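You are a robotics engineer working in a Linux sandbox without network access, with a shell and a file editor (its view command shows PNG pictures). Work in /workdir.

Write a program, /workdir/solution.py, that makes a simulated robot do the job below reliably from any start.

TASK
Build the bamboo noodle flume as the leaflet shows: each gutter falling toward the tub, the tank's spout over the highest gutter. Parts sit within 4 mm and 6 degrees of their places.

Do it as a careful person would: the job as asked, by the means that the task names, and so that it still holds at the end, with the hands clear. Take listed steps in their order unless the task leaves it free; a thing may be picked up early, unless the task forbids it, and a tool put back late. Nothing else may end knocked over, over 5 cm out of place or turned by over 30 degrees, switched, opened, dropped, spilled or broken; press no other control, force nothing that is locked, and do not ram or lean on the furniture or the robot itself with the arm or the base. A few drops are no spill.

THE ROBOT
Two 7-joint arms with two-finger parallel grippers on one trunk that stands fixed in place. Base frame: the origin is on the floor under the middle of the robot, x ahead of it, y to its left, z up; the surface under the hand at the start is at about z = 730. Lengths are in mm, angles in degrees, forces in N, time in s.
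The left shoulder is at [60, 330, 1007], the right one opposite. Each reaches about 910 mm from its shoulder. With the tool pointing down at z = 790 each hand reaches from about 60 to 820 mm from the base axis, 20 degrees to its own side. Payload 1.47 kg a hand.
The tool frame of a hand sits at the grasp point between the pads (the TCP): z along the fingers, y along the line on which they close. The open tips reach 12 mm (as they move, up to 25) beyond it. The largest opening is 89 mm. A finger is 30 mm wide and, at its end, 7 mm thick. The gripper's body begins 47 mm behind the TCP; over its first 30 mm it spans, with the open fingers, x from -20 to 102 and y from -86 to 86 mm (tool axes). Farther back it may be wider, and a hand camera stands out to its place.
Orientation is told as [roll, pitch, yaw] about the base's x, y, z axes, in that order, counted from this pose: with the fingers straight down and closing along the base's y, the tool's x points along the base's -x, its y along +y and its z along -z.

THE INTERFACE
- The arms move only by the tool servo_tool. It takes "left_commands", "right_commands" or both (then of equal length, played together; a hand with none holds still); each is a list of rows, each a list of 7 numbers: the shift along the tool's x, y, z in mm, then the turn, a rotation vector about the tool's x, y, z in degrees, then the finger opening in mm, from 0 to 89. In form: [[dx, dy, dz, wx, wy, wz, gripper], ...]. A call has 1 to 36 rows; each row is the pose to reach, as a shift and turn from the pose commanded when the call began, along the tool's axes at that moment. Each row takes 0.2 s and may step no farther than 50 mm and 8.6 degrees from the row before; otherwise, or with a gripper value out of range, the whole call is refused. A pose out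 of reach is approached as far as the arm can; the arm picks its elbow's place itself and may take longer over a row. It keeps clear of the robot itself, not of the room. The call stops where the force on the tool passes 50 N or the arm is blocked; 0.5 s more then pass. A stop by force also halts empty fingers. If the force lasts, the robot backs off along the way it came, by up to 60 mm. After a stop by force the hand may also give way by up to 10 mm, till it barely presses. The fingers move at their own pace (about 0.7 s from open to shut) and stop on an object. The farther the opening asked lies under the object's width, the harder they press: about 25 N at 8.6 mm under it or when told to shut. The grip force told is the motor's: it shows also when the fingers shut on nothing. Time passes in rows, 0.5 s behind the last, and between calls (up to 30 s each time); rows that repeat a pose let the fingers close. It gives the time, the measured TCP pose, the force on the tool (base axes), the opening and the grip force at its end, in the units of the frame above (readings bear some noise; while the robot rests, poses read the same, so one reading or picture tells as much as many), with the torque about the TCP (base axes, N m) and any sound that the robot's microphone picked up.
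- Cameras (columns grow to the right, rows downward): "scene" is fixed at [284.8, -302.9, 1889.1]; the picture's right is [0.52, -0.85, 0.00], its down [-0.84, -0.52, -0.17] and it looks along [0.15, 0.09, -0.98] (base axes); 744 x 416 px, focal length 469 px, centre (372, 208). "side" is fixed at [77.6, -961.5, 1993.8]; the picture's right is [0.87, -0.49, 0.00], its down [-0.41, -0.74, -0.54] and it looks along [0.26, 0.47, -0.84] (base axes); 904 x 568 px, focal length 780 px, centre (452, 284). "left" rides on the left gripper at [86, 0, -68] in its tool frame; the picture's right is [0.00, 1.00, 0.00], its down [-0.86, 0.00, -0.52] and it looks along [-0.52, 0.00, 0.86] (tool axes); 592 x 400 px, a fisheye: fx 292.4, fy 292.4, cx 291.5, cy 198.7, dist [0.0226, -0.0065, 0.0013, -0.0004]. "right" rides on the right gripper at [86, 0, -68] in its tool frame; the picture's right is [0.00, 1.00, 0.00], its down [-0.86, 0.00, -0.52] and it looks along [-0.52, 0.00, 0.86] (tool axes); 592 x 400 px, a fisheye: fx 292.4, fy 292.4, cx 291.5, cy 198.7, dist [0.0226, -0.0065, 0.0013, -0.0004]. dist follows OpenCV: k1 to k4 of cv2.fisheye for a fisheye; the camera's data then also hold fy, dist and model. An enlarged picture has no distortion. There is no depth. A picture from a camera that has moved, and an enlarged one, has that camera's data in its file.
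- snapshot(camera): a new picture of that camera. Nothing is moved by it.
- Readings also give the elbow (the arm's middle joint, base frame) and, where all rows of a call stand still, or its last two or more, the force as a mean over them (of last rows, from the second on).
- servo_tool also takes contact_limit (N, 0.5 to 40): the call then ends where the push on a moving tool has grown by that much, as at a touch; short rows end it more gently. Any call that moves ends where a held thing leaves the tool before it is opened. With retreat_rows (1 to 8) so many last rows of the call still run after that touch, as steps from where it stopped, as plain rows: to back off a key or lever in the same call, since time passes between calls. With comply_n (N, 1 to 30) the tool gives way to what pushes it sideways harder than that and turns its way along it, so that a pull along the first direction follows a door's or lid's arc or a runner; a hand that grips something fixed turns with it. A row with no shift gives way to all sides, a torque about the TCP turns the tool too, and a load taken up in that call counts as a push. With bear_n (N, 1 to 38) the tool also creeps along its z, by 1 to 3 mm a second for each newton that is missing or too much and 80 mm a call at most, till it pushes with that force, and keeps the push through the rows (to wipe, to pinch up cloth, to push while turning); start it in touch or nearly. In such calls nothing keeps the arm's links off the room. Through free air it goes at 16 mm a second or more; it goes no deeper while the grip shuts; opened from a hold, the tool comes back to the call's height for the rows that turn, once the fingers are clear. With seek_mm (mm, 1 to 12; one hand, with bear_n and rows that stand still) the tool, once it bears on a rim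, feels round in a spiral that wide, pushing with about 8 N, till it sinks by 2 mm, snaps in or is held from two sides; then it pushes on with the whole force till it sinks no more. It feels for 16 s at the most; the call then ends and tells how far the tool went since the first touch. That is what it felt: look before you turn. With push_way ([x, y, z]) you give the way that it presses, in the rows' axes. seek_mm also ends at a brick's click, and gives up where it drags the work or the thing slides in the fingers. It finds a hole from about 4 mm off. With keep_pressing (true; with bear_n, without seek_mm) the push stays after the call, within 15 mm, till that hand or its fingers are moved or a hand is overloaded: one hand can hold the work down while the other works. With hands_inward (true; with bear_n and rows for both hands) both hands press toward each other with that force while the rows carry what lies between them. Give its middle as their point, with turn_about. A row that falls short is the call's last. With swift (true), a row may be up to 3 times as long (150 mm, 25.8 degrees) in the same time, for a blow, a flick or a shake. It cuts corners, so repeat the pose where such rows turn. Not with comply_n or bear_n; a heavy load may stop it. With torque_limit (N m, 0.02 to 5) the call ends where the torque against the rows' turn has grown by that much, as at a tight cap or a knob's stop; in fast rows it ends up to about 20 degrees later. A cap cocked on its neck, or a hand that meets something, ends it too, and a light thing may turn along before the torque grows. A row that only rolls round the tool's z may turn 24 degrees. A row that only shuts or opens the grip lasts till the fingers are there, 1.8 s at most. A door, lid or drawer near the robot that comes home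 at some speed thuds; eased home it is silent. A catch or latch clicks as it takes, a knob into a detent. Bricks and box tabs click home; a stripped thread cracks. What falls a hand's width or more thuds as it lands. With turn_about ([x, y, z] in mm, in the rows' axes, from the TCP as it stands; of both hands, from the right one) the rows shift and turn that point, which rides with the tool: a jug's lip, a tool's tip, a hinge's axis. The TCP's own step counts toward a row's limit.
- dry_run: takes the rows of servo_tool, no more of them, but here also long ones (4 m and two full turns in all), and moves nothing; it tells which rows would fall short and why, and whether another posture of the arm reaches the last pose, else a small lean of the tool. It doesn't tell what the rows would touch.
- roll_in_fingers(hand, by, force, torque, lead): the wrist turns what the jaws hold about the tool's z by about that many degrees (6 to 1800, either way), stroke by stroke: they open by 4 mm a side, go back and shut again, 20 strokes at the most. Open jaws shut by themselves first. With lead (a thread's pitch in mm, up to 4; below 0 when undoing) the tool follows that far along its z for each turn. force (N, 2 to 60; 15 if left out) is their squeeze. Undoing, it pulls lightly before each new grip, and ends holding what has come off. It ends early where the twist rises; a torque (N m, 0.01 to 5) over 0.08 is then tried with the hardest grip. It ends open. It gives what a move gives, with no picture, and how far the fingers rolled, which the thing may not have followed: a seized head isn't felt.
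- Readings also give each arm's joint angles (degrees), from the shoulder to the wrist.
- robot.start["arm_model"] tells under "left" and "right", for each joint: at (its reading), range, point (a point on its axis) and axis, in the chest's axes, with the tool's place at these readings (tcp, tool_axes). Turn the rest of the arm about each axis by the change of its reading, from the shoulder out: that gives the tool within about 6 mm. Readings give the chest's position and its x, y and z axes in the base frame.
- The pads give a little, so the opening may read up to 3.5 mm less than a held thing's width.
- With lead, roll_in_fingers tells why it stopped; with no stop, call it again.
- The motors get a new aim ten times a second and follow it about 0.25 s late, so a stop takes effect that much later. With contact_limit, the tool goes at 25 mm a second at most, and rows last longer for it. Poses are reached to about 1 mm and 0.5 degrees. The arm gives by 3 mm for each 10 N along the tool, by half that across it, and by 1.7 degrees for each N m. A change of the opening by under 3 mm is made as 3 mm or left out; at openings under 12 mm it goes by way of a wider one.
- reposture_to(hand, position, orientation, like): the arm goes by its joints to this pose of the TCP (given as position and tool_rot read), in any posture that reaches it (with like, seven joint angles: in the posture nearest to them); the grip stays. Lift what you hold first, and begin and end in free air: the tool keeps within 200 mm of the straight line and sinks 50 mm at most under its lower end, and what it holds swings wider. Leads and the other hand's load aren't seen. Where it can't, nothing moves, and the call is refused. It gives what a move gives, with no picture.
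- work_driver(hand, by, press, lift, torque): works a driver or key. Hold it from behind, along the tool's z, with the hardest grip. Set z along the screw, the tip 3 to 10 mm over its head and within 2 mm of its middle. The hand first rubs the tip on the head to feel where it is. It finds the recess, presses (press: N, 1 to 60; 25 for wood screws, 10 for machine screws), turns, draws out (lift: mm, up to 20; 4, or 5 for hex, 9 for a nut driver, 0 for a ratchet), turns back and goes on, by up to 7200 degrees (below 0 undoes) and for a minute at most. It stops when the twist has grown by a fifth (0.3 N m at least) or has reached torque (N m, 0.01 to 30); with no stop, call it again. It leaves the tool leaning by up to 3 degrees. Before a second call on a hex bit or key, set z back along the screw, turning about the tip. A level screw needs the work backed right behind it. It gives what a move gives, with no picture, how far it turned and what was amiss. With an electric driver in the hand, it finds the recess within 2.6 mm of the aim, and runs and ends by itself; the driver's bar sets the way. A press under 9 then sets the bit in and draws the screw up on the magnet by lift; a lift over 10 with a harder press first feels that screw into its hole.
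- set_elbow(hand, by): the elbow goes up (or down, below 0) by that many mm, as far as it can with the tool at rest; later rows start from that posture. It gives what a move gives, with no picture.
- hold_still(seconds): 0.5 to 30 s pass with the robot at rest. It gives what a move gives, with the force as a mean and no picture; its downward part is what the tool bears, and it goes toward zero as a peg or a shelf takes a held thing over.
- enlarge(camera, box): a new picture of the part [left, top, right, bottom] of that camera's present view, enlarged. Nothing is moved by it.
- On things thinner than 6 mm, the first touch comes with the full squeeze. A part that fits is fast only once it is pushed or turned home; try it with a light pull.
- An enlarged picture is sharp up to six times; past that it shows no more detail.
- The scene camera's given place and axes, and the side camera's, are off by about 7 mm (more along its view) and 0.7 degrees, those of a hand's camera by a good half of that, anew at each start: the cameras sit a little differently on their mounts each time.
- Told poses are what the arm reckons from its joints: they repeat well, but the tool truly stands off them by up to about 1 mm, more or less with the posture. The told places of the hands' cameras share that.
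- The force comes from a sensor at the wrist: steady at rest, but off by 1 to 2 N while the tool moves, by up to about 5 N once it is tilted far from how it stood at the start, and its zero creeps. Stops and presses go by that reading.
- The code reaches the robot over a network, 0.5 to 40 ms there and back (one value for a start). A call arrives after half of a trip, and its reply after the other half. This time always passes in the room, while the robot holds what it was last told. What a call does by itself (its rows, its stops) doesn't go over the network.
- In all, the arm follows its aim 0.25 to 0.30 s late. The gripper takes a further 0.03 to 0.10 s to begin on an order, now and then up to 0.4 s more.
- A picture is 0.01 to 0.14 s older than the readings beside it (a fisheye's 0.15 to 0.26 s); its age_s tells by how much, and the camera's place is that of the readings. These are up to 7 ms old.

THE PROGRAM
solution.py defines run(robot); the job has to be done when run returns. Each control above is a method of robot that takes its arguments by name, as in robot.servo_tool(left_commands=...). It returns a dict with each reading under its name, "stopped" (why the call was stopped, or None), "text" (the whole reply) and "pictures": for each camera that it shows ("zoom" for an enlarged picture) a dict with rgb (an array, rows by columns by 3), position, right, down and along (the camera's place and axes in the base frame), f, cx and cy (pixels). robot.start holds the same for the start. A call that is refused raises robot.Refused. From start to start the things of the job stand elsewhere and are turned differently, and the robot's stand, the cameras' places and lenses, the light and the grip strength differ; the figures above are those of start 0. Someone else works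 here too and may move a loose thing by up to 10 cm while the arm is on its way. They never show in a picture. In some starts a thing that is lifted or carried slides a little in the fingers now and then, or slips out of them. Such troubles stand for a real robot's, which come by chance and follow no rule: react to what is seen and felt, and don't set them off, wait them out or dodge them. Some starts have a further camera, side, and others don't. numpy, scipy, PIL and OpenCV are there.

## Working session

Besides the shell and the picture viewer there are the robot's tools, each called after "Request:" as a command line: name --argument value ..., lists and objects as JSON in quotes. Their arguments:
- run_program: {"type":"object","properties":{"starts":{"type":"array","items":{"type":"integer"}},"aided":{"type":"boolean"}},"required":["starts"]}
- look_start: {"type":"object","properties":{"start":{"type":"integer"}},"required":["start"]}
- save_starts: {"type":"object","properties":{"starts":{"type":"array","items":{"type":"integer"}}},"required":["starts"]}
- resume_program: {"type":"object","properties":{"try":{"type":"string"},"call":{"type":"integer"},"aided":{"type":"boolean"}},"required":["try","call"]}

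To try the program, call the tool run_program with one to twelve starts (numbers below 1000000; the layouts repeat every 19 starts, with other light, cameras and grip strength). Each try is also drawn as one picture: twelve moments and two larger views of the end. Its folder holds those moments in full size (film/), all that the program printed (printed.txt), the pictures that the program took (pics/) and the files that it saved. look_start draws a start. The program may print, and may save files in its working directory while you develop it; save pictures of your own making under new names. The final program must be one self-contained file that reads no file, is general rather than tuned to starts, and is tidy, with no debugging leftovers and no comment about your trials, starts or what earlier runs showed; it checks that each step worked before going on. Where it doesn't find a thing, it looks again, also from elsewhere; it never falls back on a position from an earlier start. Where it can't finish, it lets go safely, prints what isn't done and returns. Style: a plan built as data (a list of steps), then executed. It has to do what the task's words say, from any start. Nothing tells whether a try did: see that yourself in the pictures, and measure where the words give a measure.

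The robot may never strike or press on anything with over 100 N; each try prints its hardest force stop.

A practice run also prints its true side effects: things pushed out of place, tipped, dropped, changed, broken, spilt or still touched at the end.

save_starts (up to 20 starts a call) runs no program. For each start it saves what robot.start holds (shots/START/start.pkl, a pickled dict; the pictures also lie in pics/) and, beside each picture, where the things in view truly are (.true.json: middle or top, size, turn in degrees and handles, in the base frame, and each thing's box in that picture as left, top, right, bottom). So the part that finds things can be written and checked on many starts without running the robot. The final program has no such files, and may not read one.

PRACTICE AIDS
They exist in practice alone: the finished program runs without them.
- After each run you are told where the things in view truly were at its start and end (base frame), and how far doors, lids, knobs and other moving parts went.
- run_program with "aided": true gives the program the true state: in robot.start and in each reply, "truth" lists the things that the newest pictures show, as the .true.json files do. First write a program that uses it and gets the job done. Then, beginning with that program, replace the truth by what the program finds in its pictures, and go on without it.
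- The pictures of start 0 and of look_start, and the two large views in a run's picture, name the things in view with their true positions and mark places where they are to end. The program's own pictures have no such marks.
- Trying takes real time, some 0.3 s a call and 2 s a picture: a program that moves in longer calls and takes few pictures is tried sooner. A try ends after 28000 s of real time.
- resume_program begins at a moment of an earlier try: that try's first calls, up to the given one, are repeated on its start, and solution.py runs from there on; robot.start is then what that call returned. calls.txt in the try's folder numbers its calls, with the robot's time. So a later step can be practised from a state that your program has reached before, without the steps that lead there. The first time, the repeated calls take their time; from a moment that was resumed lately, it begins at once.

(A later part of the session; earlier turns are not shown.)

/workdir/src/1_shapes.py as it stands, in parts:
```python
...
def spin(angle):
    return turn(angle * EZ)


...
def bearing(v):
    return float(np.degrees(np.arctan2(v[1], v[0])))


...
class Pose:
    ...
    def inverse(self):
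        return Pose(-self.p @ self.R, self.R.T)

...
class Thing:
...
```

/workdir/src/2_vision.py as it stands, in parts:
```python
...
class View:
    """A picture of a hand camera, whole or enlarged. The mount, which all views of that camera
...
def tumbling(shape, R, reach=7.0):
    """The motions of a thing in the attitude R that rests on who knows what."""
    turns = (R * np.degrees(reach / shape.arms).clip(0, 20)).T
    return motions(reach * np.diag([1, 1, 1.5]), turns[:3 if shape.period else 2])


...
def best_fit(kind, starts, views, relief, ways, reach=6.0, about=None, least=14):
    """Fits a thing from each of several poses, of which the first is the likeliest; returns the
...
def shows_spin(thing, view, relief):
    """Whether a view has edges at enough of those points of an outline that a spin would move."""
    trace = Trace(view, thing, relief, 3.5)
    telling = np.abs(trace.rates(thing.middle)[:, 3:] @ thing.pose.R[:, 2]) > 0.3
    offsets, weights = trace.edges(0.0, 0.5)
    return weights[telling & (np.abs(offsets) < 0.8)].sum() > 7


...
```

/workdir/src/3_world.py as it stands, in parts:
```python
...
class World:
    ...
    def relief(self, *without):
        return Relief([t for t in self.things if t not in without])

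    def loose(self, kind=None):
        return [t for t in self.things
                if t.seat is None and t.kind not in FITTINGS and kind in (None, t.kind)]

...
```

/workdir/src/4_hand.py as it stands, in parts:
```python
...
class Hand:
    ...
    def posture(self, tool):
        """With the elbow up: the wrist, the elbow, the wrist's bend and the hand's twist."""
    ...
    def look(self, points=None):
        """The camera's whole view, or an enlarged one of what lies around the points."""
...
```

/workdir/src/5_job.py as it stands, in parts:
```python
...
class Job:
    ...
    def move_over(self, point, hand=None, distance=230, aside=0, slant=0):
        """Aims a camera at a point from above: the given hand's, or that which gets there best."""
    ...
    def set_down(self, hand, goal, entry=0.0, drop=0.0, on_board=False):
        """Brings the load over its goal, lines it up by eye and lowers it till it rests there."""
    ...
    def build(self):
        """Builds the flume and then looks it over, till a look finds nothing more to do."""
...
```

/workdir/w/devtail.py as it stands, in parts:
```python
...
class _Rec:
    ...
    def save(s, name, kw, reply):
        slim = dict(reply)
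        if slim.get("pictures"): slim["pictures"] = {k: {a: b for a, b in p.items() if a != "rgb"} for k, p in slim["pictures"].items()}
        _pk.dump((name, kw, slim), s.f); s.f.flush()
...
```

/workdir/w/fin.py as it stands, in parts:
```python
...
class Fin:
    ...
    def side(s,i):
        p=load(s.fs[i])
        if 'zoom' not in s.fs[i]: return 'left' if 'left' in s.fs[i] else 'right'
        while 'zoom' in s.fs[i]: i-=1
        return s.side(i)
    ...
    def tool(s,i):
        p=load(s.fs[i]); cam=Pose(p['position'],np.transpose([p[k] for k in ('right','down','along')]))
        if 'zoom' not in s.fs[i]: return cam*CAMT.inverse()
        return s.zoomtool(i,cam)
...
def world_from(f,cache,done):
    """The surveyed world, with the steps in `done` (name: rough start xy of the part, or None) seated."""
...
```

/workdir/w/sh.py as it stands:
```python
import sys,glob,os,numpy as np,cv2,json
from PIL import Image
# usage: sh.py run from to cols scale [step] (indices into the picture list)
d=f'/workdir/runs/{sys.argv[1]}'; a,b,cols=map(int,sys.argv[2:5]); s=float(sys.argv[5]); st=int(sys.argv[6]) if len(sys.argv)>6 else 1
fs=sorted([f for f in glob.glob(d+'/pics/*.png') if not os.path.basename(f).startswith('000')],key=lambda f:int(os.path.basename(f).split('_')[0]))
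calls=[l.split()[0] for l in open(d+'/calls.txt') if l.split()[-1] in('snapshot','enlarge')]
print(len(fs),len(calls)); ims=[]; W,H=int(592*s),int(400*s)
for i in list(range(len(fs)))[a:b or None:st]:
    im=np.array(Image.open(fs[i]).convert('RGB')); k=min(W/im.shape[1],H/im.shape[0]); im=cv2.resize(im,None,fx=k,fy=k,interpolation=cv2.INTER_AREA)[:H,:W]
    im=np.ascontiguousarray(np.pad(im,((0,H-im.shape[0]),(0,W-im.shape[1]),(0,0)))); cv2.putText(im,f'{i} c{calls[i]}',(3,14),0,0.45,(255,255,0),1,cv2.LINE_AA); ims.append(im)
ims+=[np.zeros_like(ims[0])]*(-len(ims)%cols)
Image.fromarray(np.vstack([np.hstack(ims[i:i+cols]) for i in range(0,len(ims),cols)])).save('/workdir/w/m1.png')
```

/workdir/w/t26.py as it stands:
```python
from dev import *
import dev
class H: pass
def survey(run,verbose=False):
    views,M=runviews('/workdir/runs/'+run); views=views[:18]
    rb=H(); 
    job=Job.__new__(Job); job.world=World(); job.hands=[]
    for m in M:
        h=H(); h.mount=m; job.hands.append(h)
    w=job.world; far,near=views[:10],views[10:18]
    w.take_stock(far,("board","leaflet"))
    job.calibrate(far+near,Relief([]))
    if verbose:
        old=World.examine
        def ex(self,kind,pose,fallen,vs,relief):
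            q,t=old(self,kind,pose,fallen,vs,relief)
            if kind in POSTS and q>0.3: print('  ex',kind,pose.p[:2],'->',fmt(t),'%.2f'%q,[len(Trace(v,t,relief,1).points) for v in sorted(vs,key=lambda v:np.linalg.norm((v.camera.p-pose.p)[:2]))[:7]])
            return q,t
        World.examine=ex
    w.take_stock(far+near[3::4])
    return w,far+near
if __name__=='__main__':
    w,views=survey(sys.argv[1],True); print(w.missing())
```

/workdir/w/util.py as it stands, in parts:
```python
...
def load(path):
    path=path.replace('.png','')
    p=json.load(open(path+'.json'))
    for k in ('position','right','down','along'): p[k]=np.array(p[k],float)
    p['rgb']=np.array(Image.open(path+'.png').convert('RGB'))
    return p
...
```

Request:
run_program --starts '[111,112,113,114,115,116]' --aided false

```text
start 111: the program ran to its end; ended at 993 s after 751 calls; force stops 0; side effects: none; picture: runs/036_start111/film.png
truly, at the start (base frame, mm): flume board middle [587.0, -150.0, 740.0], turned -90.0 degrees; tank post middle [449.0, 4.0, 817.0], turned -93.0 degrees; long post middle [435.0, -276.0, 801.0], turned -93.0 degrees; long post middle [444.0, -108.0, 801.0], turned -93.0 degrees; medium post middle [433.0, -332.0, 785.0], turned -93.0 degrees; medium post middle [466.0, 96.0, 778.0], turned -7.0 degrees; short post middle [446.0, -52.0, 769.0], turned -93.0 degrees; short post middle [702.0, -307.0, 762.0], turned 24.0 degrees; bamboo gutter middle [369.0, 41.0, 752.0], turned -90.0 degrees; bamboo gutter middle [349.0, -156.0, 752.0], turned -93.0 degrees; bamboo gutter middle [360.0, -371.0, 752.0], turned -93.0 degrees; bamboo tank middle [658.0, 262.0, 770.0], turned -55.0 degrees; tank lid middle [426.0, 219.0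, 743.0], turned -60.0 degrees; noodle tub middle [670.0, -646.0, 749.0], turned -174.0 degrees; straining basket middle [476.0, -577.0, 752.0], turned 125.0 degrees; dipping cup middle [518.0, 226.0, 758.0], turned 149.0 degrees
truly, at the end (base frame, mm): flume board middle [587.0, -150.0, 740.0], turned -90.0 degrees; tank post middle [609.0, 126.0, 817.0], turned -73.0 degrees; long post middle [609.0, -29.0, 801.0], turned -133.0 degrees; long post middle [611.0, 51.0, 801.0], turned -103.0 degrees; medium post middle [610.0, -170.0, 785.0], turned -73.0 degrees; medium post middle [610.0, -89.0, 785.0], turned 13.0 degrees; short post middle [611.0, -229.0, 769.0], turned -122.0 degrees; short post middle [610.0, -309.0, 769.0], turned 54.0 degrees; bamboo gutter middle [610.0, -269.0, 812.0], turned -90.0 degrees; bamboo gutter middle [610.0, -128.0, 844.0], turned -90.0 degrees; bamboo gutter middle [610.0, 12.0, 876.0], turned -90.0 degrees; bamboo tank middle [610.0, 111.0, 926.0], turned -91.0 degrees; tank lid middle [611.0, 126.0, 972.0], turned -60.0 degrees; noodle tub middle [611.0, -389.0, 762.0], turned -144.0 degrees; straining basket middle [609.0, -390.0, 772.0], turned 156.0 degrees; dipping cup middle [544.0, -58.0, 771.0], turned 106.0 degrees
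lowest gutter: the gutter wasn't where it had been
The flume is built.

start 112: the program ran to its end; ended at 894 s after 705 calls; force stops 0; side effects: none; picture: runs/036_start112/film.png
truly, at the start (base frame, mm): flume board middle [530.0, -241.0, 740.0], turned -89.0 degrees; tank post middle [400.0, -82.0, 817.0], turned -90.0 degrees; long post middle [400.0, -362.0, 801.0], turned -90.0 degrees; long post middle [400.0, -194.0, 801.0], turned -90.0 degrees; medium post middle [648.0, -542.0, 778.0], turned -114.0 degrees; medium post middle [400.0, -250.0, 785.0], turned -90.0 degrees; short post middle [652.0, -173.0, 762.0], turned 91.0 degrees; short post middle [400.0, -306.0, 769.0], turned -90.0 degrees; bamboo gutter middle [333.0, 3.0, 752.0], turned 94.0 degrees; bamboo gutter middle [333.0, -203.0, 752.0], turned 88.0 degrees; bamboo gutter middle [308.0, -398.0, 752.0], turned -99.0 degrees; bamboo tank middle [683.0, 178.0, 770.0], turned -91.0 degrees; tank lid middle [531.0, 145.0, 743.0], turned -178.0 degrees; noodle tub middle [676.0, -637.0, 749.0], turned 93.0 degrees; straining basket middle [478.0, -647.0, 752.0], turned -177.0 degrees; dipping cup middle [340.0, 139.0, 758.0], turned 102.0 degrees
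truly, at the end (base frame, mm): flume board middle [530.0, -241.0, 740.0], turned -89.0 degrees; tank post middle [549.0, 34.0, 817.0], turned -69.0 degrees; long post middle [551.0, -119.0, 801.0], turned -59.0 degrees; long post middle [551.0, -40.0, 801.0], turned -79.0 degrees; medium post middle [552.0, -180.0, 785.0], turned -23.0 degrees; medium post middle [553.0, -260.0, 785.0], turned -149.0 degrees; short post middle [554.0, -320.0, 769.0], turned 122.0 degrees; short post middle [555.0, -400.0, 769.0], turned -179.0 degrees; bamboo gutter middle [555.0, -359.0, 812.0], turned -90.0 degrees; bamboo gutter middle [551.0, -79.0, 876.0], turned -90.0 degrees; bamboo gutter middle [553.0, -220.0, 844.0], turned -89.0 degrees; bamboo tank middle [550.0, 19.0, 926.0], turned -89.0 degrees; tank lid middle [551.0, 34.0, 972.0], turned 163.0 degrees; noodle tub middle [555.0, -480.0, 762.0], turned 114.0 degrees; straining basket middle [557.0, -481.0, 772.0], turned -156.0 degrees; dipping cup middle [485.0, -152.0, 771.0], turned 50.0 degrees
The flume is built.

start 113: the program ran to its end; ended at 944 s after 732 calls; force stops 0; side effects: none; picture: runs/036_start113/film.png
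truly, at the start (base frame, mm): flume board middle [546.0, -143.0, 740.0], turned -87.0 degrees; tank post middle [400.0, -45.0, 817.0], turned -90.0 degrees; long post middle [399.0, -325.0, 801.0], turned -90.0 degrees; long post middle [399.0, -157.0, 801.0], turned -90.0 degrees; medium post middle [398.0, -381.0, 785.0], turned -90.0 degrees; medium post middle [399.0, -213.0, 785.0], turned -90.0 degrees; short post middle [383.0, 180.0, 762.0], turned 31.0 degrees; short post middle [252.0, -255.0, 762.0], turned 119.0 degrees; bamboo gutter middle [311.0, -8.0, 752.0], turned -89.0 degrees; bamboo gutter middle [320.0, -199.0, 752.0], turned -90.0 degrees; bamboo gutter middle [301.0, -423.0, 752.0], turned -83.0 degrees; bamboo tank middle [469.0, 244.0, 770.0], turned 115.0 degrees; tank lid middle [398.0, 87.0, 743.0], turned -85.0 degrees; noodle tub middle [684.0, -614.0, 749.0], turned 133.0 degrees; straining basket middle [468.0, -622.0, 752.0], turned -122.0 degrees; dipping cup middle [353.0, 254.0, 758.0], turned 19.0 degrees
truly, at the end (base frame, mm): flume board middle [546.0, -143.0, 740.0], turned -87.0 degrees; tank post middle [556.0, 133.0, 817.0], turned -57.0 degrees; long post middle [563.0, -20.0, 801.0], turned -128.0 degrees; long post middle [560.0, 59.0, 801.0], turned -88.0 degrees; medium post middle [570.0, -160.0, 785.0], turned -58.0 degrees; medium post middle [566.0, -80.0, 785.0], turned -98.0 degrees; short post middle [572.0, -221.0, 769.0], turned 23.0 degrees; short post middle [576.0, -300.0, 769.0], turned 22.0 degrees; bamboo gutter middle [574.0, -260.0, 812.0], turned -87.0 degrees; bamboo gutter middle [561.0, 20.0, 876.0], turned -88.0 degrees; bamboo gutter middle [569.0, -119.0, 844.0], turned -87.0 degrees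; bamboo tank middle [557.0, 118.0, 926.0], turned -88.0 degrees; tank lid middle [557.0, 133.0, 972.0], turned -63.0 degrees; noodle tub middle [579.0, -382.0, 762.0], turned 144.0 degrees; straining basket middle [580.0, -380.0, 772.0], turned -90.0 degrees; dipping cup middle [498.0, -53.0, 771.0], turned -39.0 degrees
The flume is built.

start 114: the program ran to its end; ended at 5118 s after 3029 calls; force stops 0; side effects: none; picture: runs/036_start114/film.png
truly, at the start (base frame, mm): flume board middle [537.0, -250.0, 740.0], turned -90.0 degrees; tank post middle [411.0, -68.0, 817.0], turned -90.0 degrees; long post middle [410.0, -348.0, 801.0], turned -90.0 degrees; long post middle [410.0, -180.0, 801.0], turned -90.0 degrees; medium post middle [416.0, -567.0, 778.0], turned 160.0 degrees; medium post middle [675.0, -156.0, 778.0], turned -139.0 degrees; short post middle [411.0, -124.0, 769.0], turned -90.0 degrees; short post middle [410.0, -292.0, 769.0], turned -90.0 degrees; bamboo gutter middle [327.0, -41.0, 752.0], turned -85.0 degrees; bamboo gutter middle [306.0, -246.0, 752.0], turned -94.0 degrees; bamboo gutter middle [321.0, -500.0, 752.0], turned 89.0 degrees; bamboo tank middle [612.0, 177.0, 770.0], turned 35.0 degrees; tank lid middle [433.0, 150.0, 743.0], turned -123.0 degrees; noodle tub middle [717.0, -570.0, 749.0], turned -180.0 degrees; straining basket middle [572.0, -668.0, 752.0], turned 74.0 degrees; dipping cup middle [322.0, 128.0, 758.0], turned -92.0 degrees
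truly, at the end (base frame, mm): flume board middle [537.0, -250.0, 740.0], turned -90.0 degrees; tank post middle [559.0, 24.0, 817.0], turned -57.0 degrees; long post middle [560.0, -129.0, 801.0], turned -70.0 degrees; long post middle [560.0, -49.0, 801.0], turned -91.0 degrees; medium post middle [560.0, -269.0, 785.0], turned -160.0 degrees; medium post middle [349.0, -158.0, 778.0], turned -72.0 degrees; short post middle [560.0, -330.0, 769.0], turned 167.0 degrees; short post middle [560.0, -409.0, 769.0], turned 169.0 degrees; bamboo gutter middle [560.0, -369.0, 812.0], turned -90.0 degrees; bamboo gutter middle [489.0, -131.0, 766.0], turned -78.0 degrees; bamboo gutter middle [535.0, -199.0, 775.0], turned -131.0 degrees; bamboo tank middle [428.0, 87.0, 770.0], turned -90.0 degrees; tank lid middle [330.0, -238.0, 743.0], turned -173.0 degrees; noodle tub middle [561.0, -489.0, 762.0], turned 170.0 degrees; straining basket middle [560.0, -490.0, 772.0], turned 93.0 degrees; dipping cup middle [493.0, -299.0, 771.0], turned 118.0 degrees
post 7: the tank post slipped out of the fingers
tank: the tank slipped out of the fingers
tank: the fingers didn't close on the tank
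tank: the tank wasn't where it had been
Parking: the right arm can't reach its goal
first cup: the left hand met something on its way
highest gutter: the gutter isn't in its place
middle gutter: the gutter isn't in its place
post 4: the medium post isn't in its place
post 3: the medium post isn't in its place
post 4: the right hand met something on its way
post 4: the right hand met something on its way
post 4: the right hand met something on its way
post 4: the left hand met something on its way
post 4: the right hand met something on its way
post 4: the left hand met something on its way
post 4: the right hand met something on its way
post 4: the left hand met something on its way
post 4: the right hand met something on its way
post 4: the left hand met something on its way
post 4: the right hand met something on its way
post 4: the left hand met something on its way
post 4: the right hand met something on its way
post 4: the left hand met something on its way
first cup: the right hand met something on its way
first cup: the right hand met something on its way
first cup: the right hand met something on its way
first cup: the right hand met something on its way
first cup: the left hand met something on its way
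first cup: the right hand met something on its way
first cup: the left hand met something on its way
first cup: the right hand met something on its way
first cup: the left hand met something on its way
first cup: the right hand met something on its way
first cup: the left hand met something on its way
first cup: the right hand met something on its way
first cup: the left hand met something on its way
first cup: the right hand met something on its way
first cup: the left hand met something on its way
Not done: post 4, post 3, middle gutter, highest gutter, tank, lid, first cup

start 115: the program ran to its end; ended at 1161 s after 862 calls; force stops 0; side effects: none; picture: runs/036_start115/film.png
truly, at the start (base frame, mm): flume board middle [637.0, -200.0, 740.0], turned -90.0 degrees; tank post middle [503.0, -52.0, 817.0], turned -89.0 degrees; long post middle [510.0, -332.0, 801.0], turned -89.0 degrees; long post middle [506.0, -164.0, 801.0], turned -89.0 degrees; medium post middle [754.0, -211.0, 778.0], turned -160.0 degrees; medium post middle [507.0, -220.0, 785.0], turned -89.0 degrees; short post middle [504.0, -108.0, 769.0], turned -89.0 degrees; short post middle [508.0, -276.0, 769.0], turned -89.0 degrees; bamboo gutter middle [424.0, -19.0, 752.0], turned -78.0 degrees; bamboo gutter middle [407.0, -207.0, 752.0], turned -70.0 degrees; bamboo gutter middle [400.0, -410.0, 752.0], turned -96.0 degrees; bamboo tank middle [721.0, 193.0, 770.0], turned -90.0 degrees; tank lid middle [592.0, 242.0, 743.0], turned -116.0 degrees; noodle tub middle [688.0, -651.0, 749.0], turned 92.0 degrees; straining basket middle [566.0, -622.0, 752.0], turned -88.0 degrees; dipping cup middle [452.0, 154.0, 758.0], turned 23.0 degrees
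truly, at the end (base frame, mm): flume board middle [637.0, -200.0, 740.0], turned -90.0 degrees; tank post middle [661.0, 75.0, 817.0], turned -69.0 degrees; long post middle [660.0, 1.0, 801.0], turned -39.0 degrees; long post middle [660.0, -78.0, 801.0], turned -129.0 degrees; medium post middle [659.0, -139.0, 785.0], turned -90.0 degrees; medium post middle [660.0, -219.0, 785.0], turned -149.0 degrees; short post middle [660.0, -359.0, 769.0], turned -41.0 degrees; short post middle [660.0, -279.0, 769.0], turned -99.0 degrees; bamboo gutter middle [660.0, -179.0, 844.0], turned -90.0 degrees; bamboo gutter middle [660.0, -319.0, 812.0], turned -90.0 degrees; bamboo gutter middle [660.0, -38.0, 876.0], turned -90.0 degrees; bamboo tank middle [661.0, 60.0, 926.0], turned -90.0 degrees; tank lid middle [661.0, 75.0, 972.0], turned -177.0 degrees; noodle tub middle [660.0, -441.0, 762.0], turned 111.0 degrees; straining basket middle [661.0, -440.0, 772.0], turned -70.0 degrees; dipping cup middle [593.0, -110.0, 771.0], turned -45.0 degrees
post 2: the short post slipped out of the fingers
first cup: the cup wasn't where it had been
The flume is built.

start 116: the program ran to its end; ended at 1019 s after 765 calls; force stops 0; side effects: none; picture: runs/036_start116/film.png
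truly, at the start (base frame, mm): flume board middle [637.0, -200.0, 740.0], turned -90.0 degrees; tank post middle [500.0, -32.0, 817.0], turned -90.0 degrees; long post middle [500.0, -312.0, 801.0], turned -90.0 degrees; long post middle [500.0, -144.0, 801.0], turned -90.0 degrees; medium post middle [420.0, -524.0, 778.0], turned 34.0 degrees; medium post middle [371.0, -194.0, 778.0], turned -83.0 degrees; short post middle [368.0, -116.0, 762.0], turned 40.0 degrees; short post middle [366.0, -272.0, 762.0], turned -119.0 degrees; bamboo gutter middle [416.0, 25.0, 752.0], turned 80.0 degrees; bamboo gutter middle [435.0, -197.0, 752.0], turned -89.0 degrees; bamboo gutter middle [425.0, -397.0, 752.0], turned -90.0 degrees; bamboo tank middle [858.0, 161.0, 770.0], turned -70.0 degrees; tank lid middle [496.0, 292.0, 743.0], turned -137.0 degrees; noodle tub middle [787.0, -648.0, 749.0], turned 52.0 degrees; straining basket middle [512.0, -586.0, 752.0], turned 83.0 degrees; dipping cup middle [559.0, 151.0, 758.0], turned -97.0 degrees
truly, at the end (base frame, mm): flume board middle [637.0, -200.0, 740.0], turned -90.0 degrees; tank post middle [661.0, 74.0, 817.0], turned -70.0 degrees; long post middle [660.0, -79.0, 801.0], turned -70.0 degrees; long post middle [660.0, 1.0, 801.0], turned -60.0 degrees; medium post middle [660.0, -138.0, 785.0], turned -166.0 degrees; medium post middle [659.0, -219.0, 785.0], turned -94.0 degrees; short post middle [660.0, -360.0, 769.0], turned -50.0 degrees; short post middle [660.0, -279.0, 769.0], turned 161.0 degrees; bamboo gutter middle [661.0, -318.0, 812.0], turned -90.0 degrees; bamboo gutter middle [659.0, -38.0, 876.0], turned -90.0 degrees; bamboo gutter middle [659.0, -178.0, 844.0], turned -90.0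 degrees; bamboo tank middle [661.0, 60.0, 926.0], turned -90.0 degrees; tank lid middle [661.0, 75.0, 972.0], turned 133.0 degrees; noodle tub middle [661.0, -441.0, 762.0], turned 12.0 degrees; straining basket middle [660.0, -440.0, 772.0], turned 92.0 degrees; dipping cup middle [594.0, -109.0, 771.0], turned -160.0 degrees
lowest gutter: the gutter wasn't where it had been
The flume is built.
```

View /workdir/runs/036_start114/film.png

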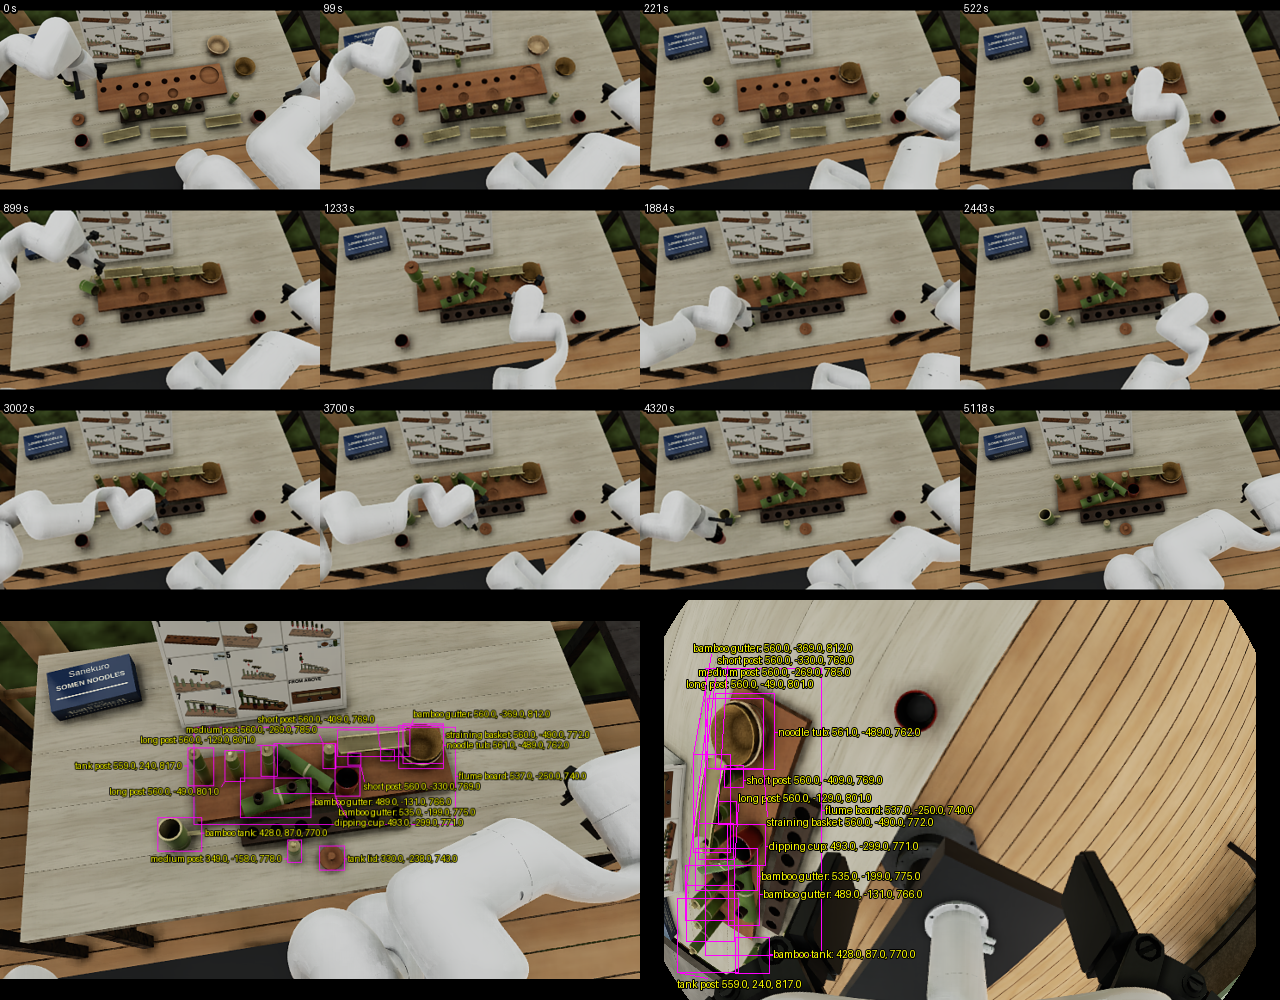

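```bash
cd /workdir && cp solution.py w/final_v4.py && python3 w/sh.py 036_start114 140 220 10 0.32; ls -la --time-style=full-iso runs/036_start11*/printed.txt; grep -c . runs/036_start114/calls.txt
```

```text
739 739
-rw-r--r-- 1 agent agent   71 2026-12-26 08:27:51.954697260 +0000 runs/036_start111/printed.txt
-rw-r--r-- 1 agent agent   20 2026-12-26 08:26:38.991669483 +0000 runs/036_start112/printed.txt
-rw-r--r-- 1 agent agent   20 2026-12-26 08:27:32.239404188 +0000 runs/036_start113/printed.txt
-rw-r--r-- 1 agent agent 1948 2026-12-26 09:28:57.392766224 +0000 runs/036_start114/printed.txt
-rw-r--r-- 1 agent agent  114 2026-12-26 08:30:26.482747807 +0000 runs/036_start115/printed.txt
-rw-r--r-- 1 agent agent   71 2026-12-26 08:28:13.244228347 +0000 runs/036_start116/printed.txt
3029
```

View /workdir/w/m1.png

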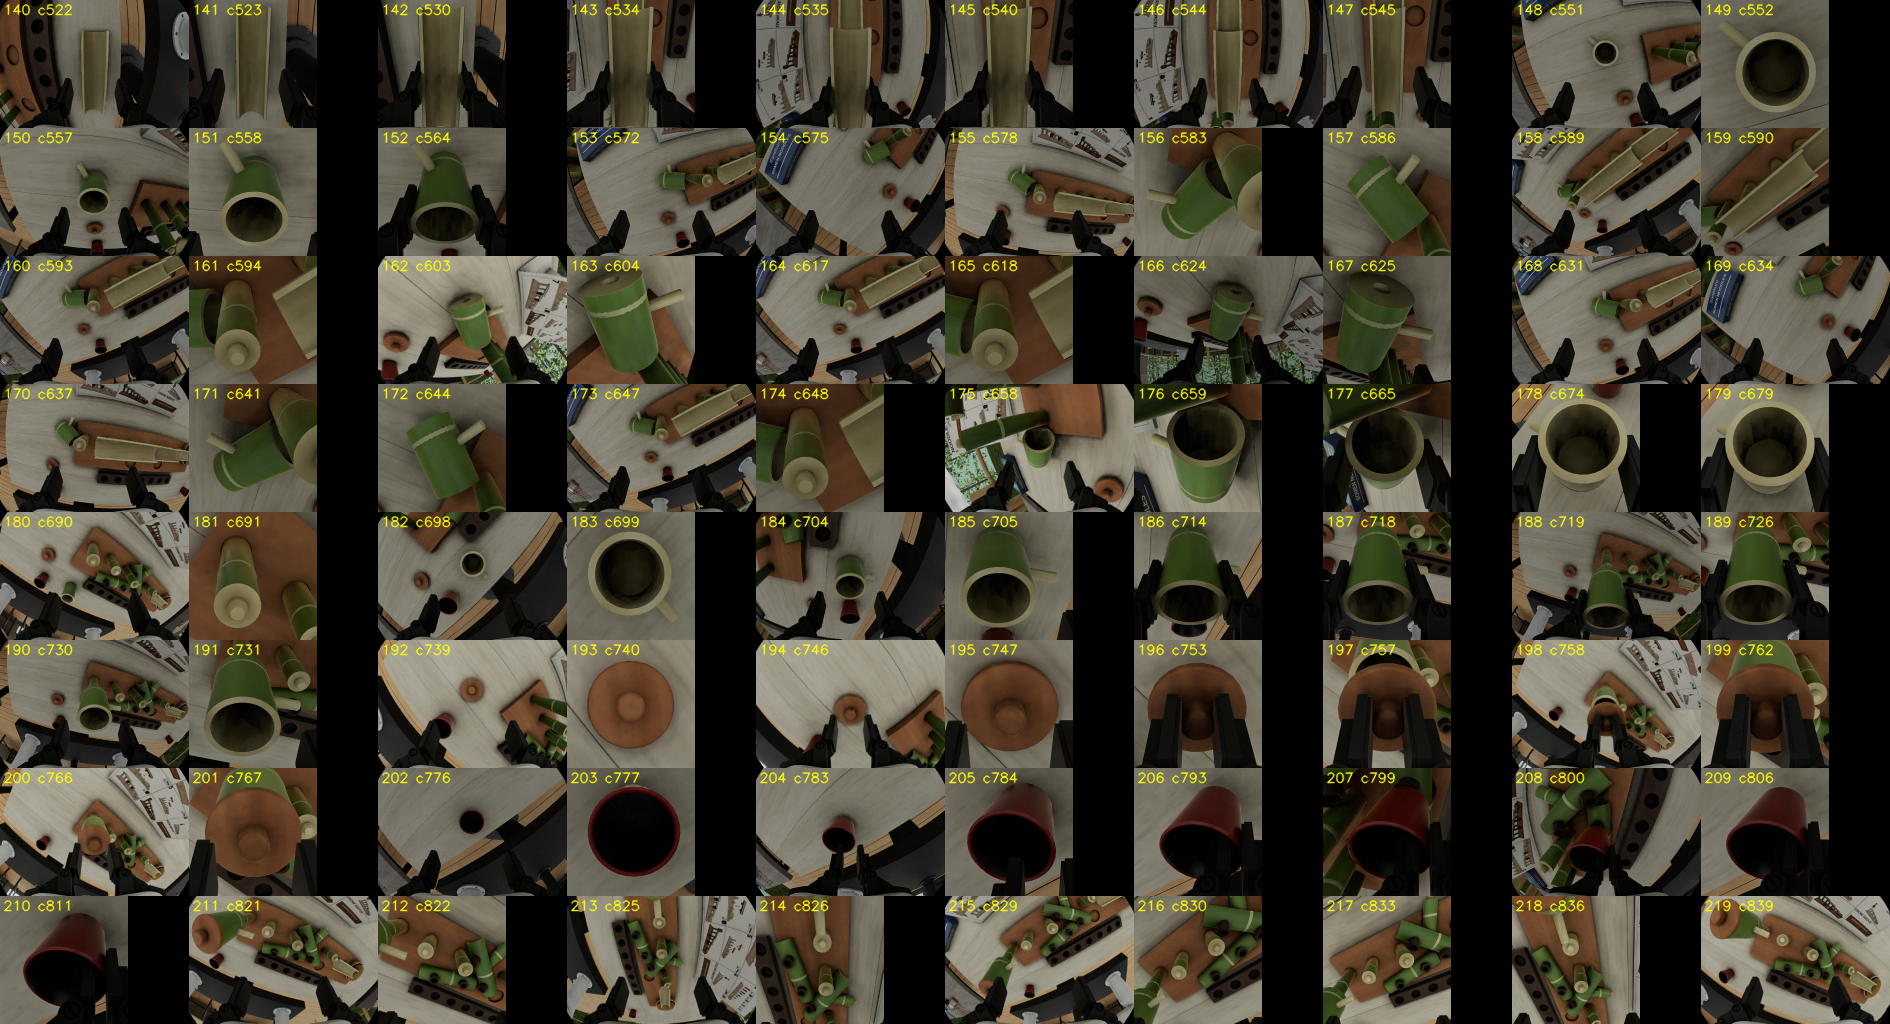

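```bash
cd /workdir && python3 w/sh.py 036_start114 173 182 3 1.0; sed -n 646,692p runs/036_start114/calls.txt | tr '\n' ';'; ls runs/036_start114/film; cd w; cat > t_114.py <<'E'
from fin import *
f=Fin('036_start114')
for i in range(160,183):
    t=f.tool(i); print(i,f.fs[i].split('/')[-1],f.side(i),t.p,Rotation.from_matrix(t.R@FINGERS_DOWN).as_euler('ZXY',degrees=True))
E
python3 t_114.py
```

```text
739 739
646 899.6 s hold_still;647 899.6 s snapshot;648 899.7 s enlarge;649 908.4 s servo_tool;650 911.9 s servo_tool;651 916.5 s servo_tool;652 921.0 s servo_tool;653 921.8 s servo_tool;654 923.6 s set_elbow;655 928.1 s servo_tool;656 930.0 s servo_tool;657 931.1 s hold_still;658 931.1 s snapshot;659 931.1 s enlarge;660 933.3 s servo_tool;661 936.1 s servo_tool;662 937.7 s servo_tool;663 939.3 s servo_tool;664 940.3 s hold_still;665 940.3 s enlarge;666 942.0 s servo_tool;667 943.3 s set_elbow;668 948.0 s servo_tool;669 952.6 s servo_tool;670 954.9 s servo_tool;671 955.8 s set_elbow;672 957.9 s servo_tool;673 958.9 s hold_still;674 958.9 s enlarge;675 961.0 s servo_tool;676 961.8 s servo_tool;677 963.6 s servo_tool;678 964.6 s hold_still;679 964.6 s enlarge;680 965.7 s servo_tool;681 967.7 s servo_tool;682 969.0 s servo_tool;683 969.9 s set_elbow;684 974.2 s servo_tool;685 975.8 s servo_tool;686 982.8 s reposture_to;687 987.4 s servo_tool;688 991.1 s servo_tool;689 992.1 s hold_still;690 992.1 s snapshot;691 992.2 s enlarge;692 996.9 s servo_tool;00_0s.png
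01_99s.png
02_221s.png
03_522s.png
04_899s.png
05_1233s.png
06_1884s.png
07_2443s.png
08_3002s.png
09_3700s.png
10_4320s.png
11_5118s.png
160 644_left.png left [547.45  29.76 995.18] [-31.34   0.1    0.05]
161 645_zoom.png left [547.45  29.76 995.18] [-31.34   0.1    0.05]
162 655_right.png right [557.71 113.16 824.1 ] [ 58.63 -25.95  13.5 ]
163 656_zoom.png right [557.71 113.16 824.1 ] [ 58.63 -25.95  13.5 ]
164 669_left.png left [546.88  30.72 995.12] [-31.21  -0.25   0.02]
165 670_zoom.png left [546.88  30.72 995.12] [-31.21  -0.25   0.02]
166 677_left.png left [570.94 101.27 831.02] [69.15 -7.05 34.02]
167 678_zoom.png left [570.94 101.27 831.02] [69.15 -7.05 34.02]
168 684_left.png left [536.84 102.17 976.87] [-25.29  -0.12 -19.91]
169 687_left.png left [549.79 209.2  977.34] [-56.77   0.07 -20.15]
170 690_left.png left [533.29 -10.33 976.05] [  7.1    0.   -19.94]
171 694_zoom.png left [570.29  89.86 882.73] [-75.4    0.09   0.09]
172 697_zoom.png left [566.69  80.07 934.49] [24.46  0.04 -0.08]
173 701_left.png left [547.81  30.76 995.1 ] [-31.2    0.07   0.07]
174 702_zoom.png left [547.81  30.76 995.1 ] [-31.2    0.07   0.07]
175 712_right.png right [501.47  88.41 826.2 ] [-106.36   48.74    1.45]
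176 713_zoom.png right [501.47  88.41 826.2 ] [-106.36   48.74    1.45]
177 719_zoom.png right [545.12  79.11 808.73] [-103.11   52.39   -0.51]
178 729_zoom.png right [358.85 -16.58 831.85] [119.29   0.32 -59.73]
179 734_zoom.png right [357.84 -19.33 798.86] [119.28   0.33 -59.4 ]
180 745_right.png right [548.45  15.18 996.38] [35.18 -0.25 -0.27]
181 746_zoom.png right [548.45  15.18 996.38] [35.18 -0.25 -0.27]
182 754_left.png left [316.78  33.56 907.53] [-48.81  -0.08 -20.06]
```

View /workdir/w/m1.png

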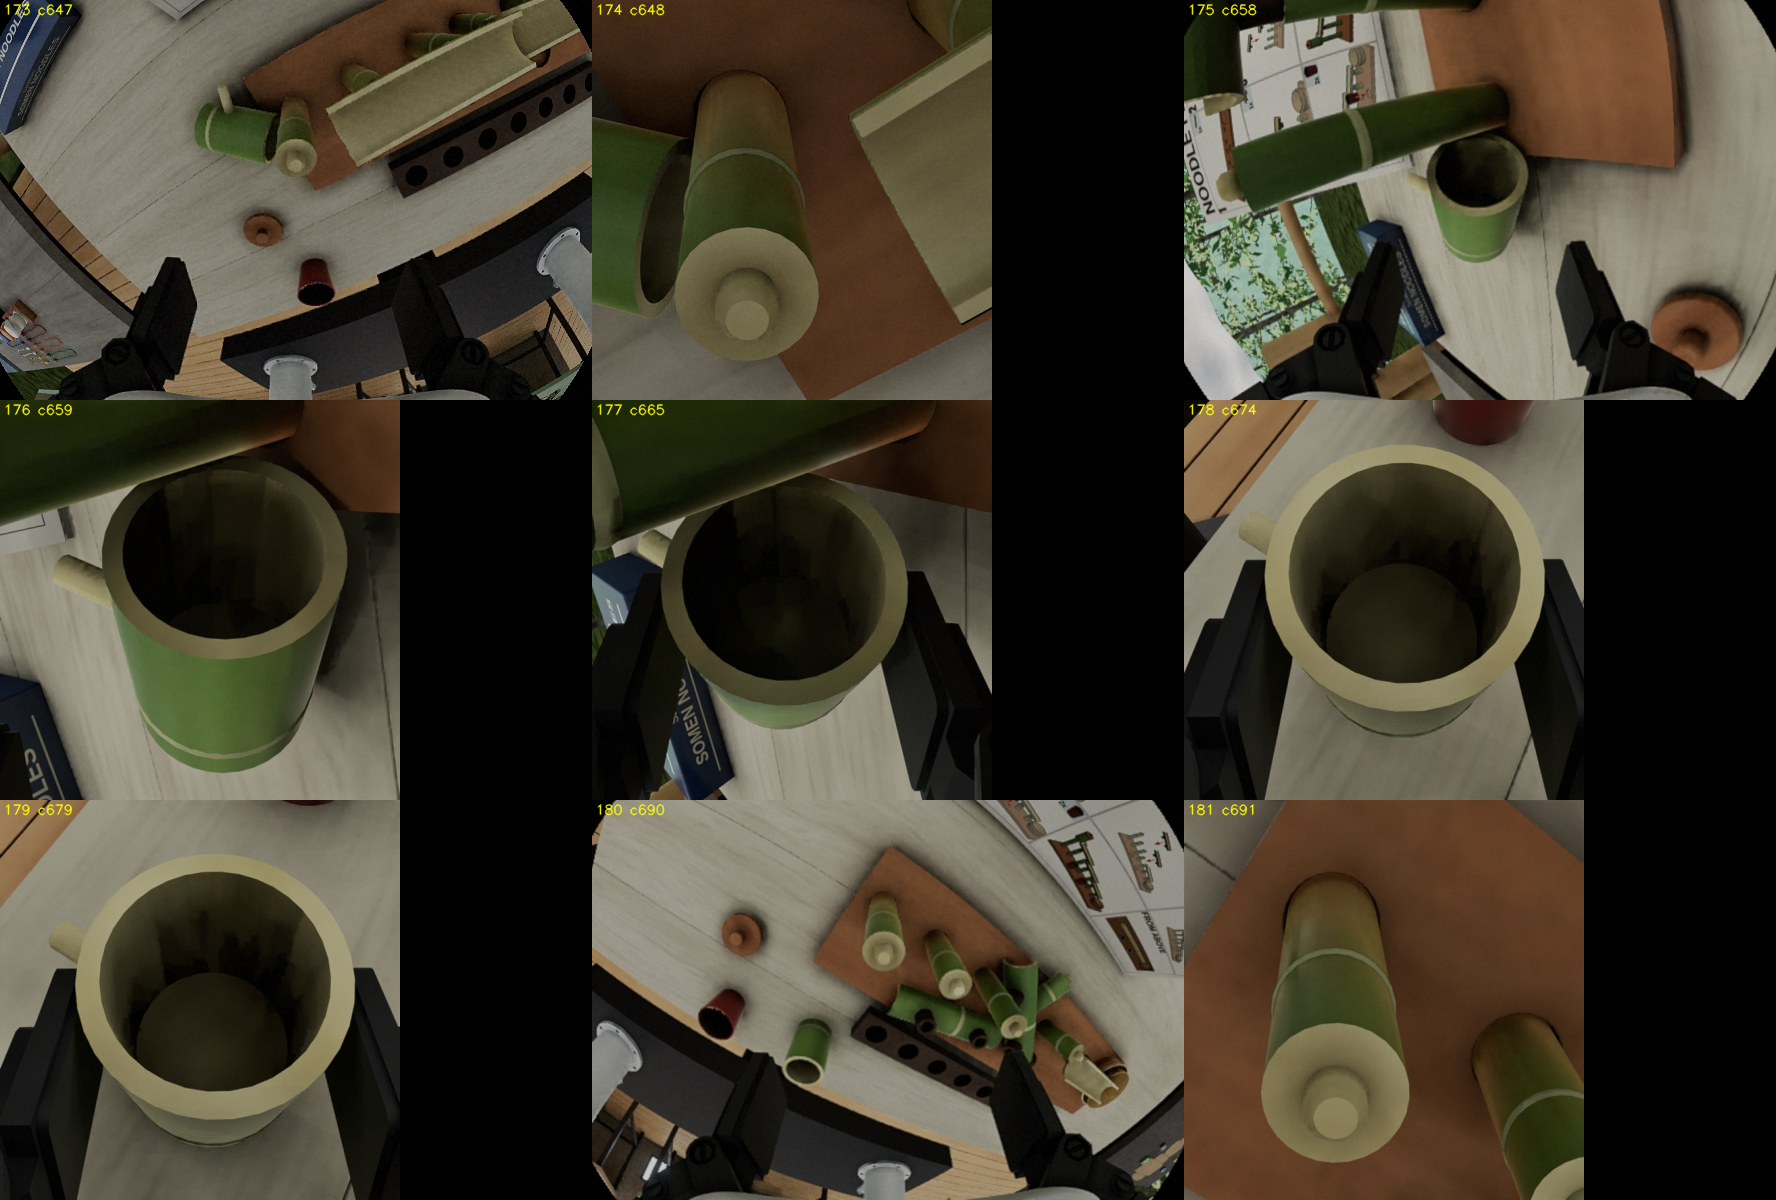

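```bash
cd /workdir/w && cat build.py && cat > t_114b.py <<'E'
from fin import *
f=Fin('036_start114'); w=world_from(f,'/workdir/w/c114.pkl',[s.name for s in STEPS[:12]])
t=w.loose('tank')[0]; tool=f.tool(179)
v=View(load(f.fs[179]),tool,54,f.M['right'])
best=[]
starts=[Pose([tool.p[0]+dx,tool.p[1]+dy,TABLE],spin(a)) for a in range(0,360,30) for dx in(-10,0,10) for dy in (-10,0,10)]
q,seen=best_fit('tank',starts,[v],w.relief(t),tumbling(t.shape,np.eye(3),8),8)
print(q,seen.pose.p,bearing(seen.pose.R[:,0]),seen.tilt,shows_spin(seen,v,w.relief(t)))
held=tool.inverse()*seen.pose
pickle.dump(dict(M=f.M,things=[(x.kind,x.pose.p,x.pose.R,None if x.seat is None else x.seat.p) for x in w.things],footholds=w.footholds,held=(held.p,held.R),goal=(seen.pose.p,bearing(seen.pose.R[:,0]))),open('/workdir/w/st114.pkl','wb'))
print([(x.kind,x.pose.p) for x in w.loose()])
E
python3 t_114b.py
```

```text
import glob,sys
src=''.join(open(f).read() for f in sorted(glob.glob('/workdir/src/[1-9]_*.py')))
if 'final' in sys.argv: src=''.join(l for l in src.splitlines(True) if not l.rstrip().endswith('# DEV'))
else: src+=open('/workdir/w/devtail.py').read()
if 'drop' in sys.argv: src+=f'DROP = {sys.argv[2]}\n'+open('/workdir/w/drop.py').read()
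open('/workdir/solution.py','w').write(src); compile(src,'solution.py','exec'); print(len(src.splitlines()),'lines')
0.9745499822230774 [346.97  -1.09 729.94] 31.355169369033764 0.4727030602822355 False
[('cup', array([ 311.88, -654.21,  730.  ])), ('cup', array([321.27, 128.81, 730.  ])), ('lid', array([433.6 , 149.55, 730.  ])), ('tank', array([600.73, 167.71, 730.  ]))]
```

```bash
cd /workdir/w && cat > h114.py <<'E'
import pickle,sys,subprocess
S=pickle.load(open('/workdir/w/st114.pkl','rb'))
def L(x):
    import numpy as np
    if isinstance(x,np.ndarray): return x.tolist()
    if isinstance(x,(list,tuple)): return [L(v) for v in x]
    if isinstance(x,dict): return {k:L(v) for k,v in x.items()}
    return x if x is None or isinstance(x,str) else float(x)
subprocess.run(['python3','/workdir/w/build.py','final'])
tail='''
S = %r
def run(robot):
    np.set_printoptions(precision=0, suppress=True, linewidth=200)
    job = Job(robot); w = job.world
    for k, p, R, seat in S["things"]:
        t = Thing(k, Pose(p, R)); t.seat = None if seat is None else Pose(seat); w.things.append(t)
    w.footholds = [np.array(p) for p in S["footholds"]]
    for h in job.hands: h.mount[:] = S["M"][h.side]
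    left, hand = job.hands; left.parked = True
    t = w.loose("tank")[0]
    hand.load, hand.held, hand.grip, hand.opening = t, Pose(*S["held"]), GRIPS["tank"][1], 0.0
    t.pose = hand.tool * hand.held
    plain = Hand.call; n = [0]
    def call(self, control, **a):
        r = plain(self, control, **a)
        if control not in ("snapshot", "enlarge", "hold_still", "dry_run"):
            n[0] += 1
            from PIL import Image
            pic = robot.snapshot(camera="scene")["pictures"]["scene"]["rgb"]
            Image.fromarray(np.uint8(pic)).save(f"sc_{n[0]:02d}.png")
            wr, el, b, tw = self.posture(self.tool)
            print(n[0], control, len(a.get("right_commands", [])), self.tool.p, Rotation.from_matrix(self.tool.R @ FINGERS_DOWN).as_euler("ZXY", degrees=True), "J", self.joints, "el", np.array(self.elbow), "model", wr, el, round(b), round(tw), r["stopped"], [l for l in r["text"].split("\\n") if "sound" in l or "thud" in l])
        return r
    Hand.call = call
    print(hand.joints, hand.elbow)
    hand.look()
    goal = Pose([*S["goal"][0][:2], TABLE], spin(S["goal"][1]))
    try:
        job.set_down(hand, goal)
        job.move_over(np.array([560, 25, 897.0]), None, 180, 0, slant=25)
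    except Trouble as e:
        print("trouble", e)
''' % L(S)
open('/workdir/solution.py','a').write(tail)
E
python3 h114.py
```

```text
2068 lines
```

Request:
resume_program --try "036_start114" --call 664 --aided false

```text
start 114: the program ran to its end; ended at 994 s after 42 calls; force stops 0; side effects: none; picture: runs/037_start114/film.png
truly, at the start (base frame, mm): flume board middle [537.0, -250.0, 740.0], turned -90.0 degrees; tank post middle [411.0, -68.0, 817.0], turned -90.0 degrees; long post middle [410.0, -348.0, 801.0], turned -90.0 degrees; long post middle [410.0, -180.0, 801.0], turned -90.0 degrees; medium post middle [416.0, -567.0, 778.0], turned 160.0 degrees; medium post middle [675.0, -156.0, 778.0], turned -139.0 degrees; short post middle [411.0, -124.0, 769.0], turned -90.0 degrees; short post middle [410.0, -292.0, 769.0], turned -90.0 degrees; bamboo gutter middle [327.0, -41.0, 752.0], turned -85.0 degrees; bamboo gutter middle [306.0, -246.0, 752.0], turned -94.0 degrees; bamboo gutter middle [321.0, -500.0, 752.0], turned 89.0 degrees; bamboo tank middle [612.0, 177.0, 770.0], turned 35.0 degrees; tank lid middle [433.0, 150.0, 743.0], turned -123.0 degrees; noodle tub middle [717.0, -570.0, 749.0], turned -180.0 degrees; straining basket middle [572.0, -668.0, 752.0], turned 74.0 degrees; dipping cup middle [322.0, 128.0, 758.0], turned -92.0 degrees
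truly, at the end (base frame, mm): flume board middle [537.0, -250.0, 740.0], turned -90.0 degrees; tank post middle [559.0, 24.0, 817.0], turned -57.0 degrees; long post middle [560.0, -129.0, 801.0], turned -69.0 degrees; long post middle [560.0, -49.0, 801.0], turned -91.0 degrees; medium post middle [568.0, -272.0, 787.0], turned -162.0 degrees; medium post middle [592.0, -206.0, 764.0], turned -112.0 degrees; short post middle [560.0, -329.0, 769.0], turned 167.0 degrees; short post middle [560.0, -409.0, 769.0], turned 169.0 degrees; bamboo gutter middle [560.0, -369.0, 812.0], turned -90.0 degrees; bamboo gutter middle [523.0, -123.0, 767.0], turned -88.0 degrees; bamboo gutter middle [559.0, -217.0, 789.0], turned -135.0 degrees; bamboo tank middle [331.0, -1.0, 770.0], turned 176.0 degrees; tank lid middle [433.0, 150.0, 743.0], turned -123.0 degrees; noodle tub middle [561.0, -489.0, 762.0], turned 170.0 degrees; straining basket middle [560.0, -490.0, 772.0], turned 93.0 degrees; dipping cup middle [322.0, 128.0, 758.0], turned -92.0 degrees
. -20. 870.] [119.   0. -60.] J [-145.  -43.  155.  112. -107.  -82.   24.] el [ 264. -214. 1191.] model [ 405. -203. 1046.] [ 163. -292. 1284.] 50 141 None []
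7 servo_tool 8 [357. -20. 831.] [119.   0. -60.] J [-147.  -48.  157.  111. -105.  -81.   20.] el [ 280. -209. 1167.] model [ 409. -199. 1011.] [ 188. -282. 1271.] 43 146 None []
8 servo_tool 6 [357. -21. 805.] [120.   0. -59.] J [-147.  -52.  157.  109. -104.  -81.   17.] el [ 289. -203. 1148.] model [ 413. -195.  987.] [ 206. -274. 1260.] 41 149 None []
9 servo_tool 6 [358. -21. 798.] [120.   0. -59.] J [-148.  -53.  158.  109. -104.  -80.   17.] el [ 294. -205. 1143.] model [ 415. -195.  980.] [ 212. -272. 1256.] 40 150 stopped in row 6 (right hand): the force on the tool changed by as much as was asked; the commanded pose now lies on the row's line, as far along as the tool got []
10 servo_tool 2 [357. -20. 798.] [120.   0. -59.] J [-148.  -53.  158.  109. -104.  -80.   17.] el [ 293. -205. 1144.] model [ 414. -193.  982.] [ 211. -272. 1257.] 41 149 None []
11 servo_tool 7 [357. -21. 850.] [120.   0. -59.] J [-146.  -46.  156.  111. -107.  -82.   23.] el [ 273. -211. 1178.] model [ 409. -199. 1029.] [ 176. -286. 1278.] 48 143 None []
12 servo_tool 3 [358. -21. 933.] [120.   0. -59.] J [-143.  -35.  153.  110. -111.  -85.   33.] el [ 239. -224. 1220.] model [ 403. -209. 1104.] [ 126. -307. 1296.] 62 132 None []
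13 set_elbow 0 [358. -21. 933.] [120.   0. -59.] J [-145.  -35.  156.  110. -112.  -84.   34.] el [ 241. -229. 1221.] model [ 402. -209. 1104.] [ 125. -307. 1297.] 61 133 None []
14 servo_tool 20 [ 294. -361.  932.] [ 21.   0. -33.] J [-176.   42.  151.  156. -175.  -38.  133.] el [ -99. -368. 1256.] model [ 108. -380. 1111.] [-136. -128. 1103.] 65 42 None []
Parking: the right arm can't reach its goal
15 servo_tool 5 [ 295. -361. 1080.] [ 21.   0. -32.] J [-176.   43.  161.  133. -174.  -61.  144.] el [-100. -359. 1256.] model [ 108. -387. 1255.] [-107. -129. 1151.] 83 36 None []
16 reposture_to 0 [ 241. -640. 1080.] [-60.  -0. -10.] J [-60. -32.  -0. 131.  -0.  71.   0.] el [   4. -235. 1283.] model [ 181. -537. 1309.] [   4. -235. 1283.] 71 0 None []
17 servo_tool 20 [ 402. -292.  997.] [-9.  0. -5.] J [-28. -34.  29. 140.  17.  67.   1.] el [ -40. -247. 1275.] model [ 307. -299. 1237.] [ -38. -342. 1288.] 65 17 None []
18 servo_tool 16 [546.  16. 996.] [36.  0. -0.] J [ -0.  33.  50.  79. -25.  79.  14.] el [ 246. -290. 1236.] model [ 483.  -29. 1242.] [ 197. -233. 1253.] 75 0 None []
```

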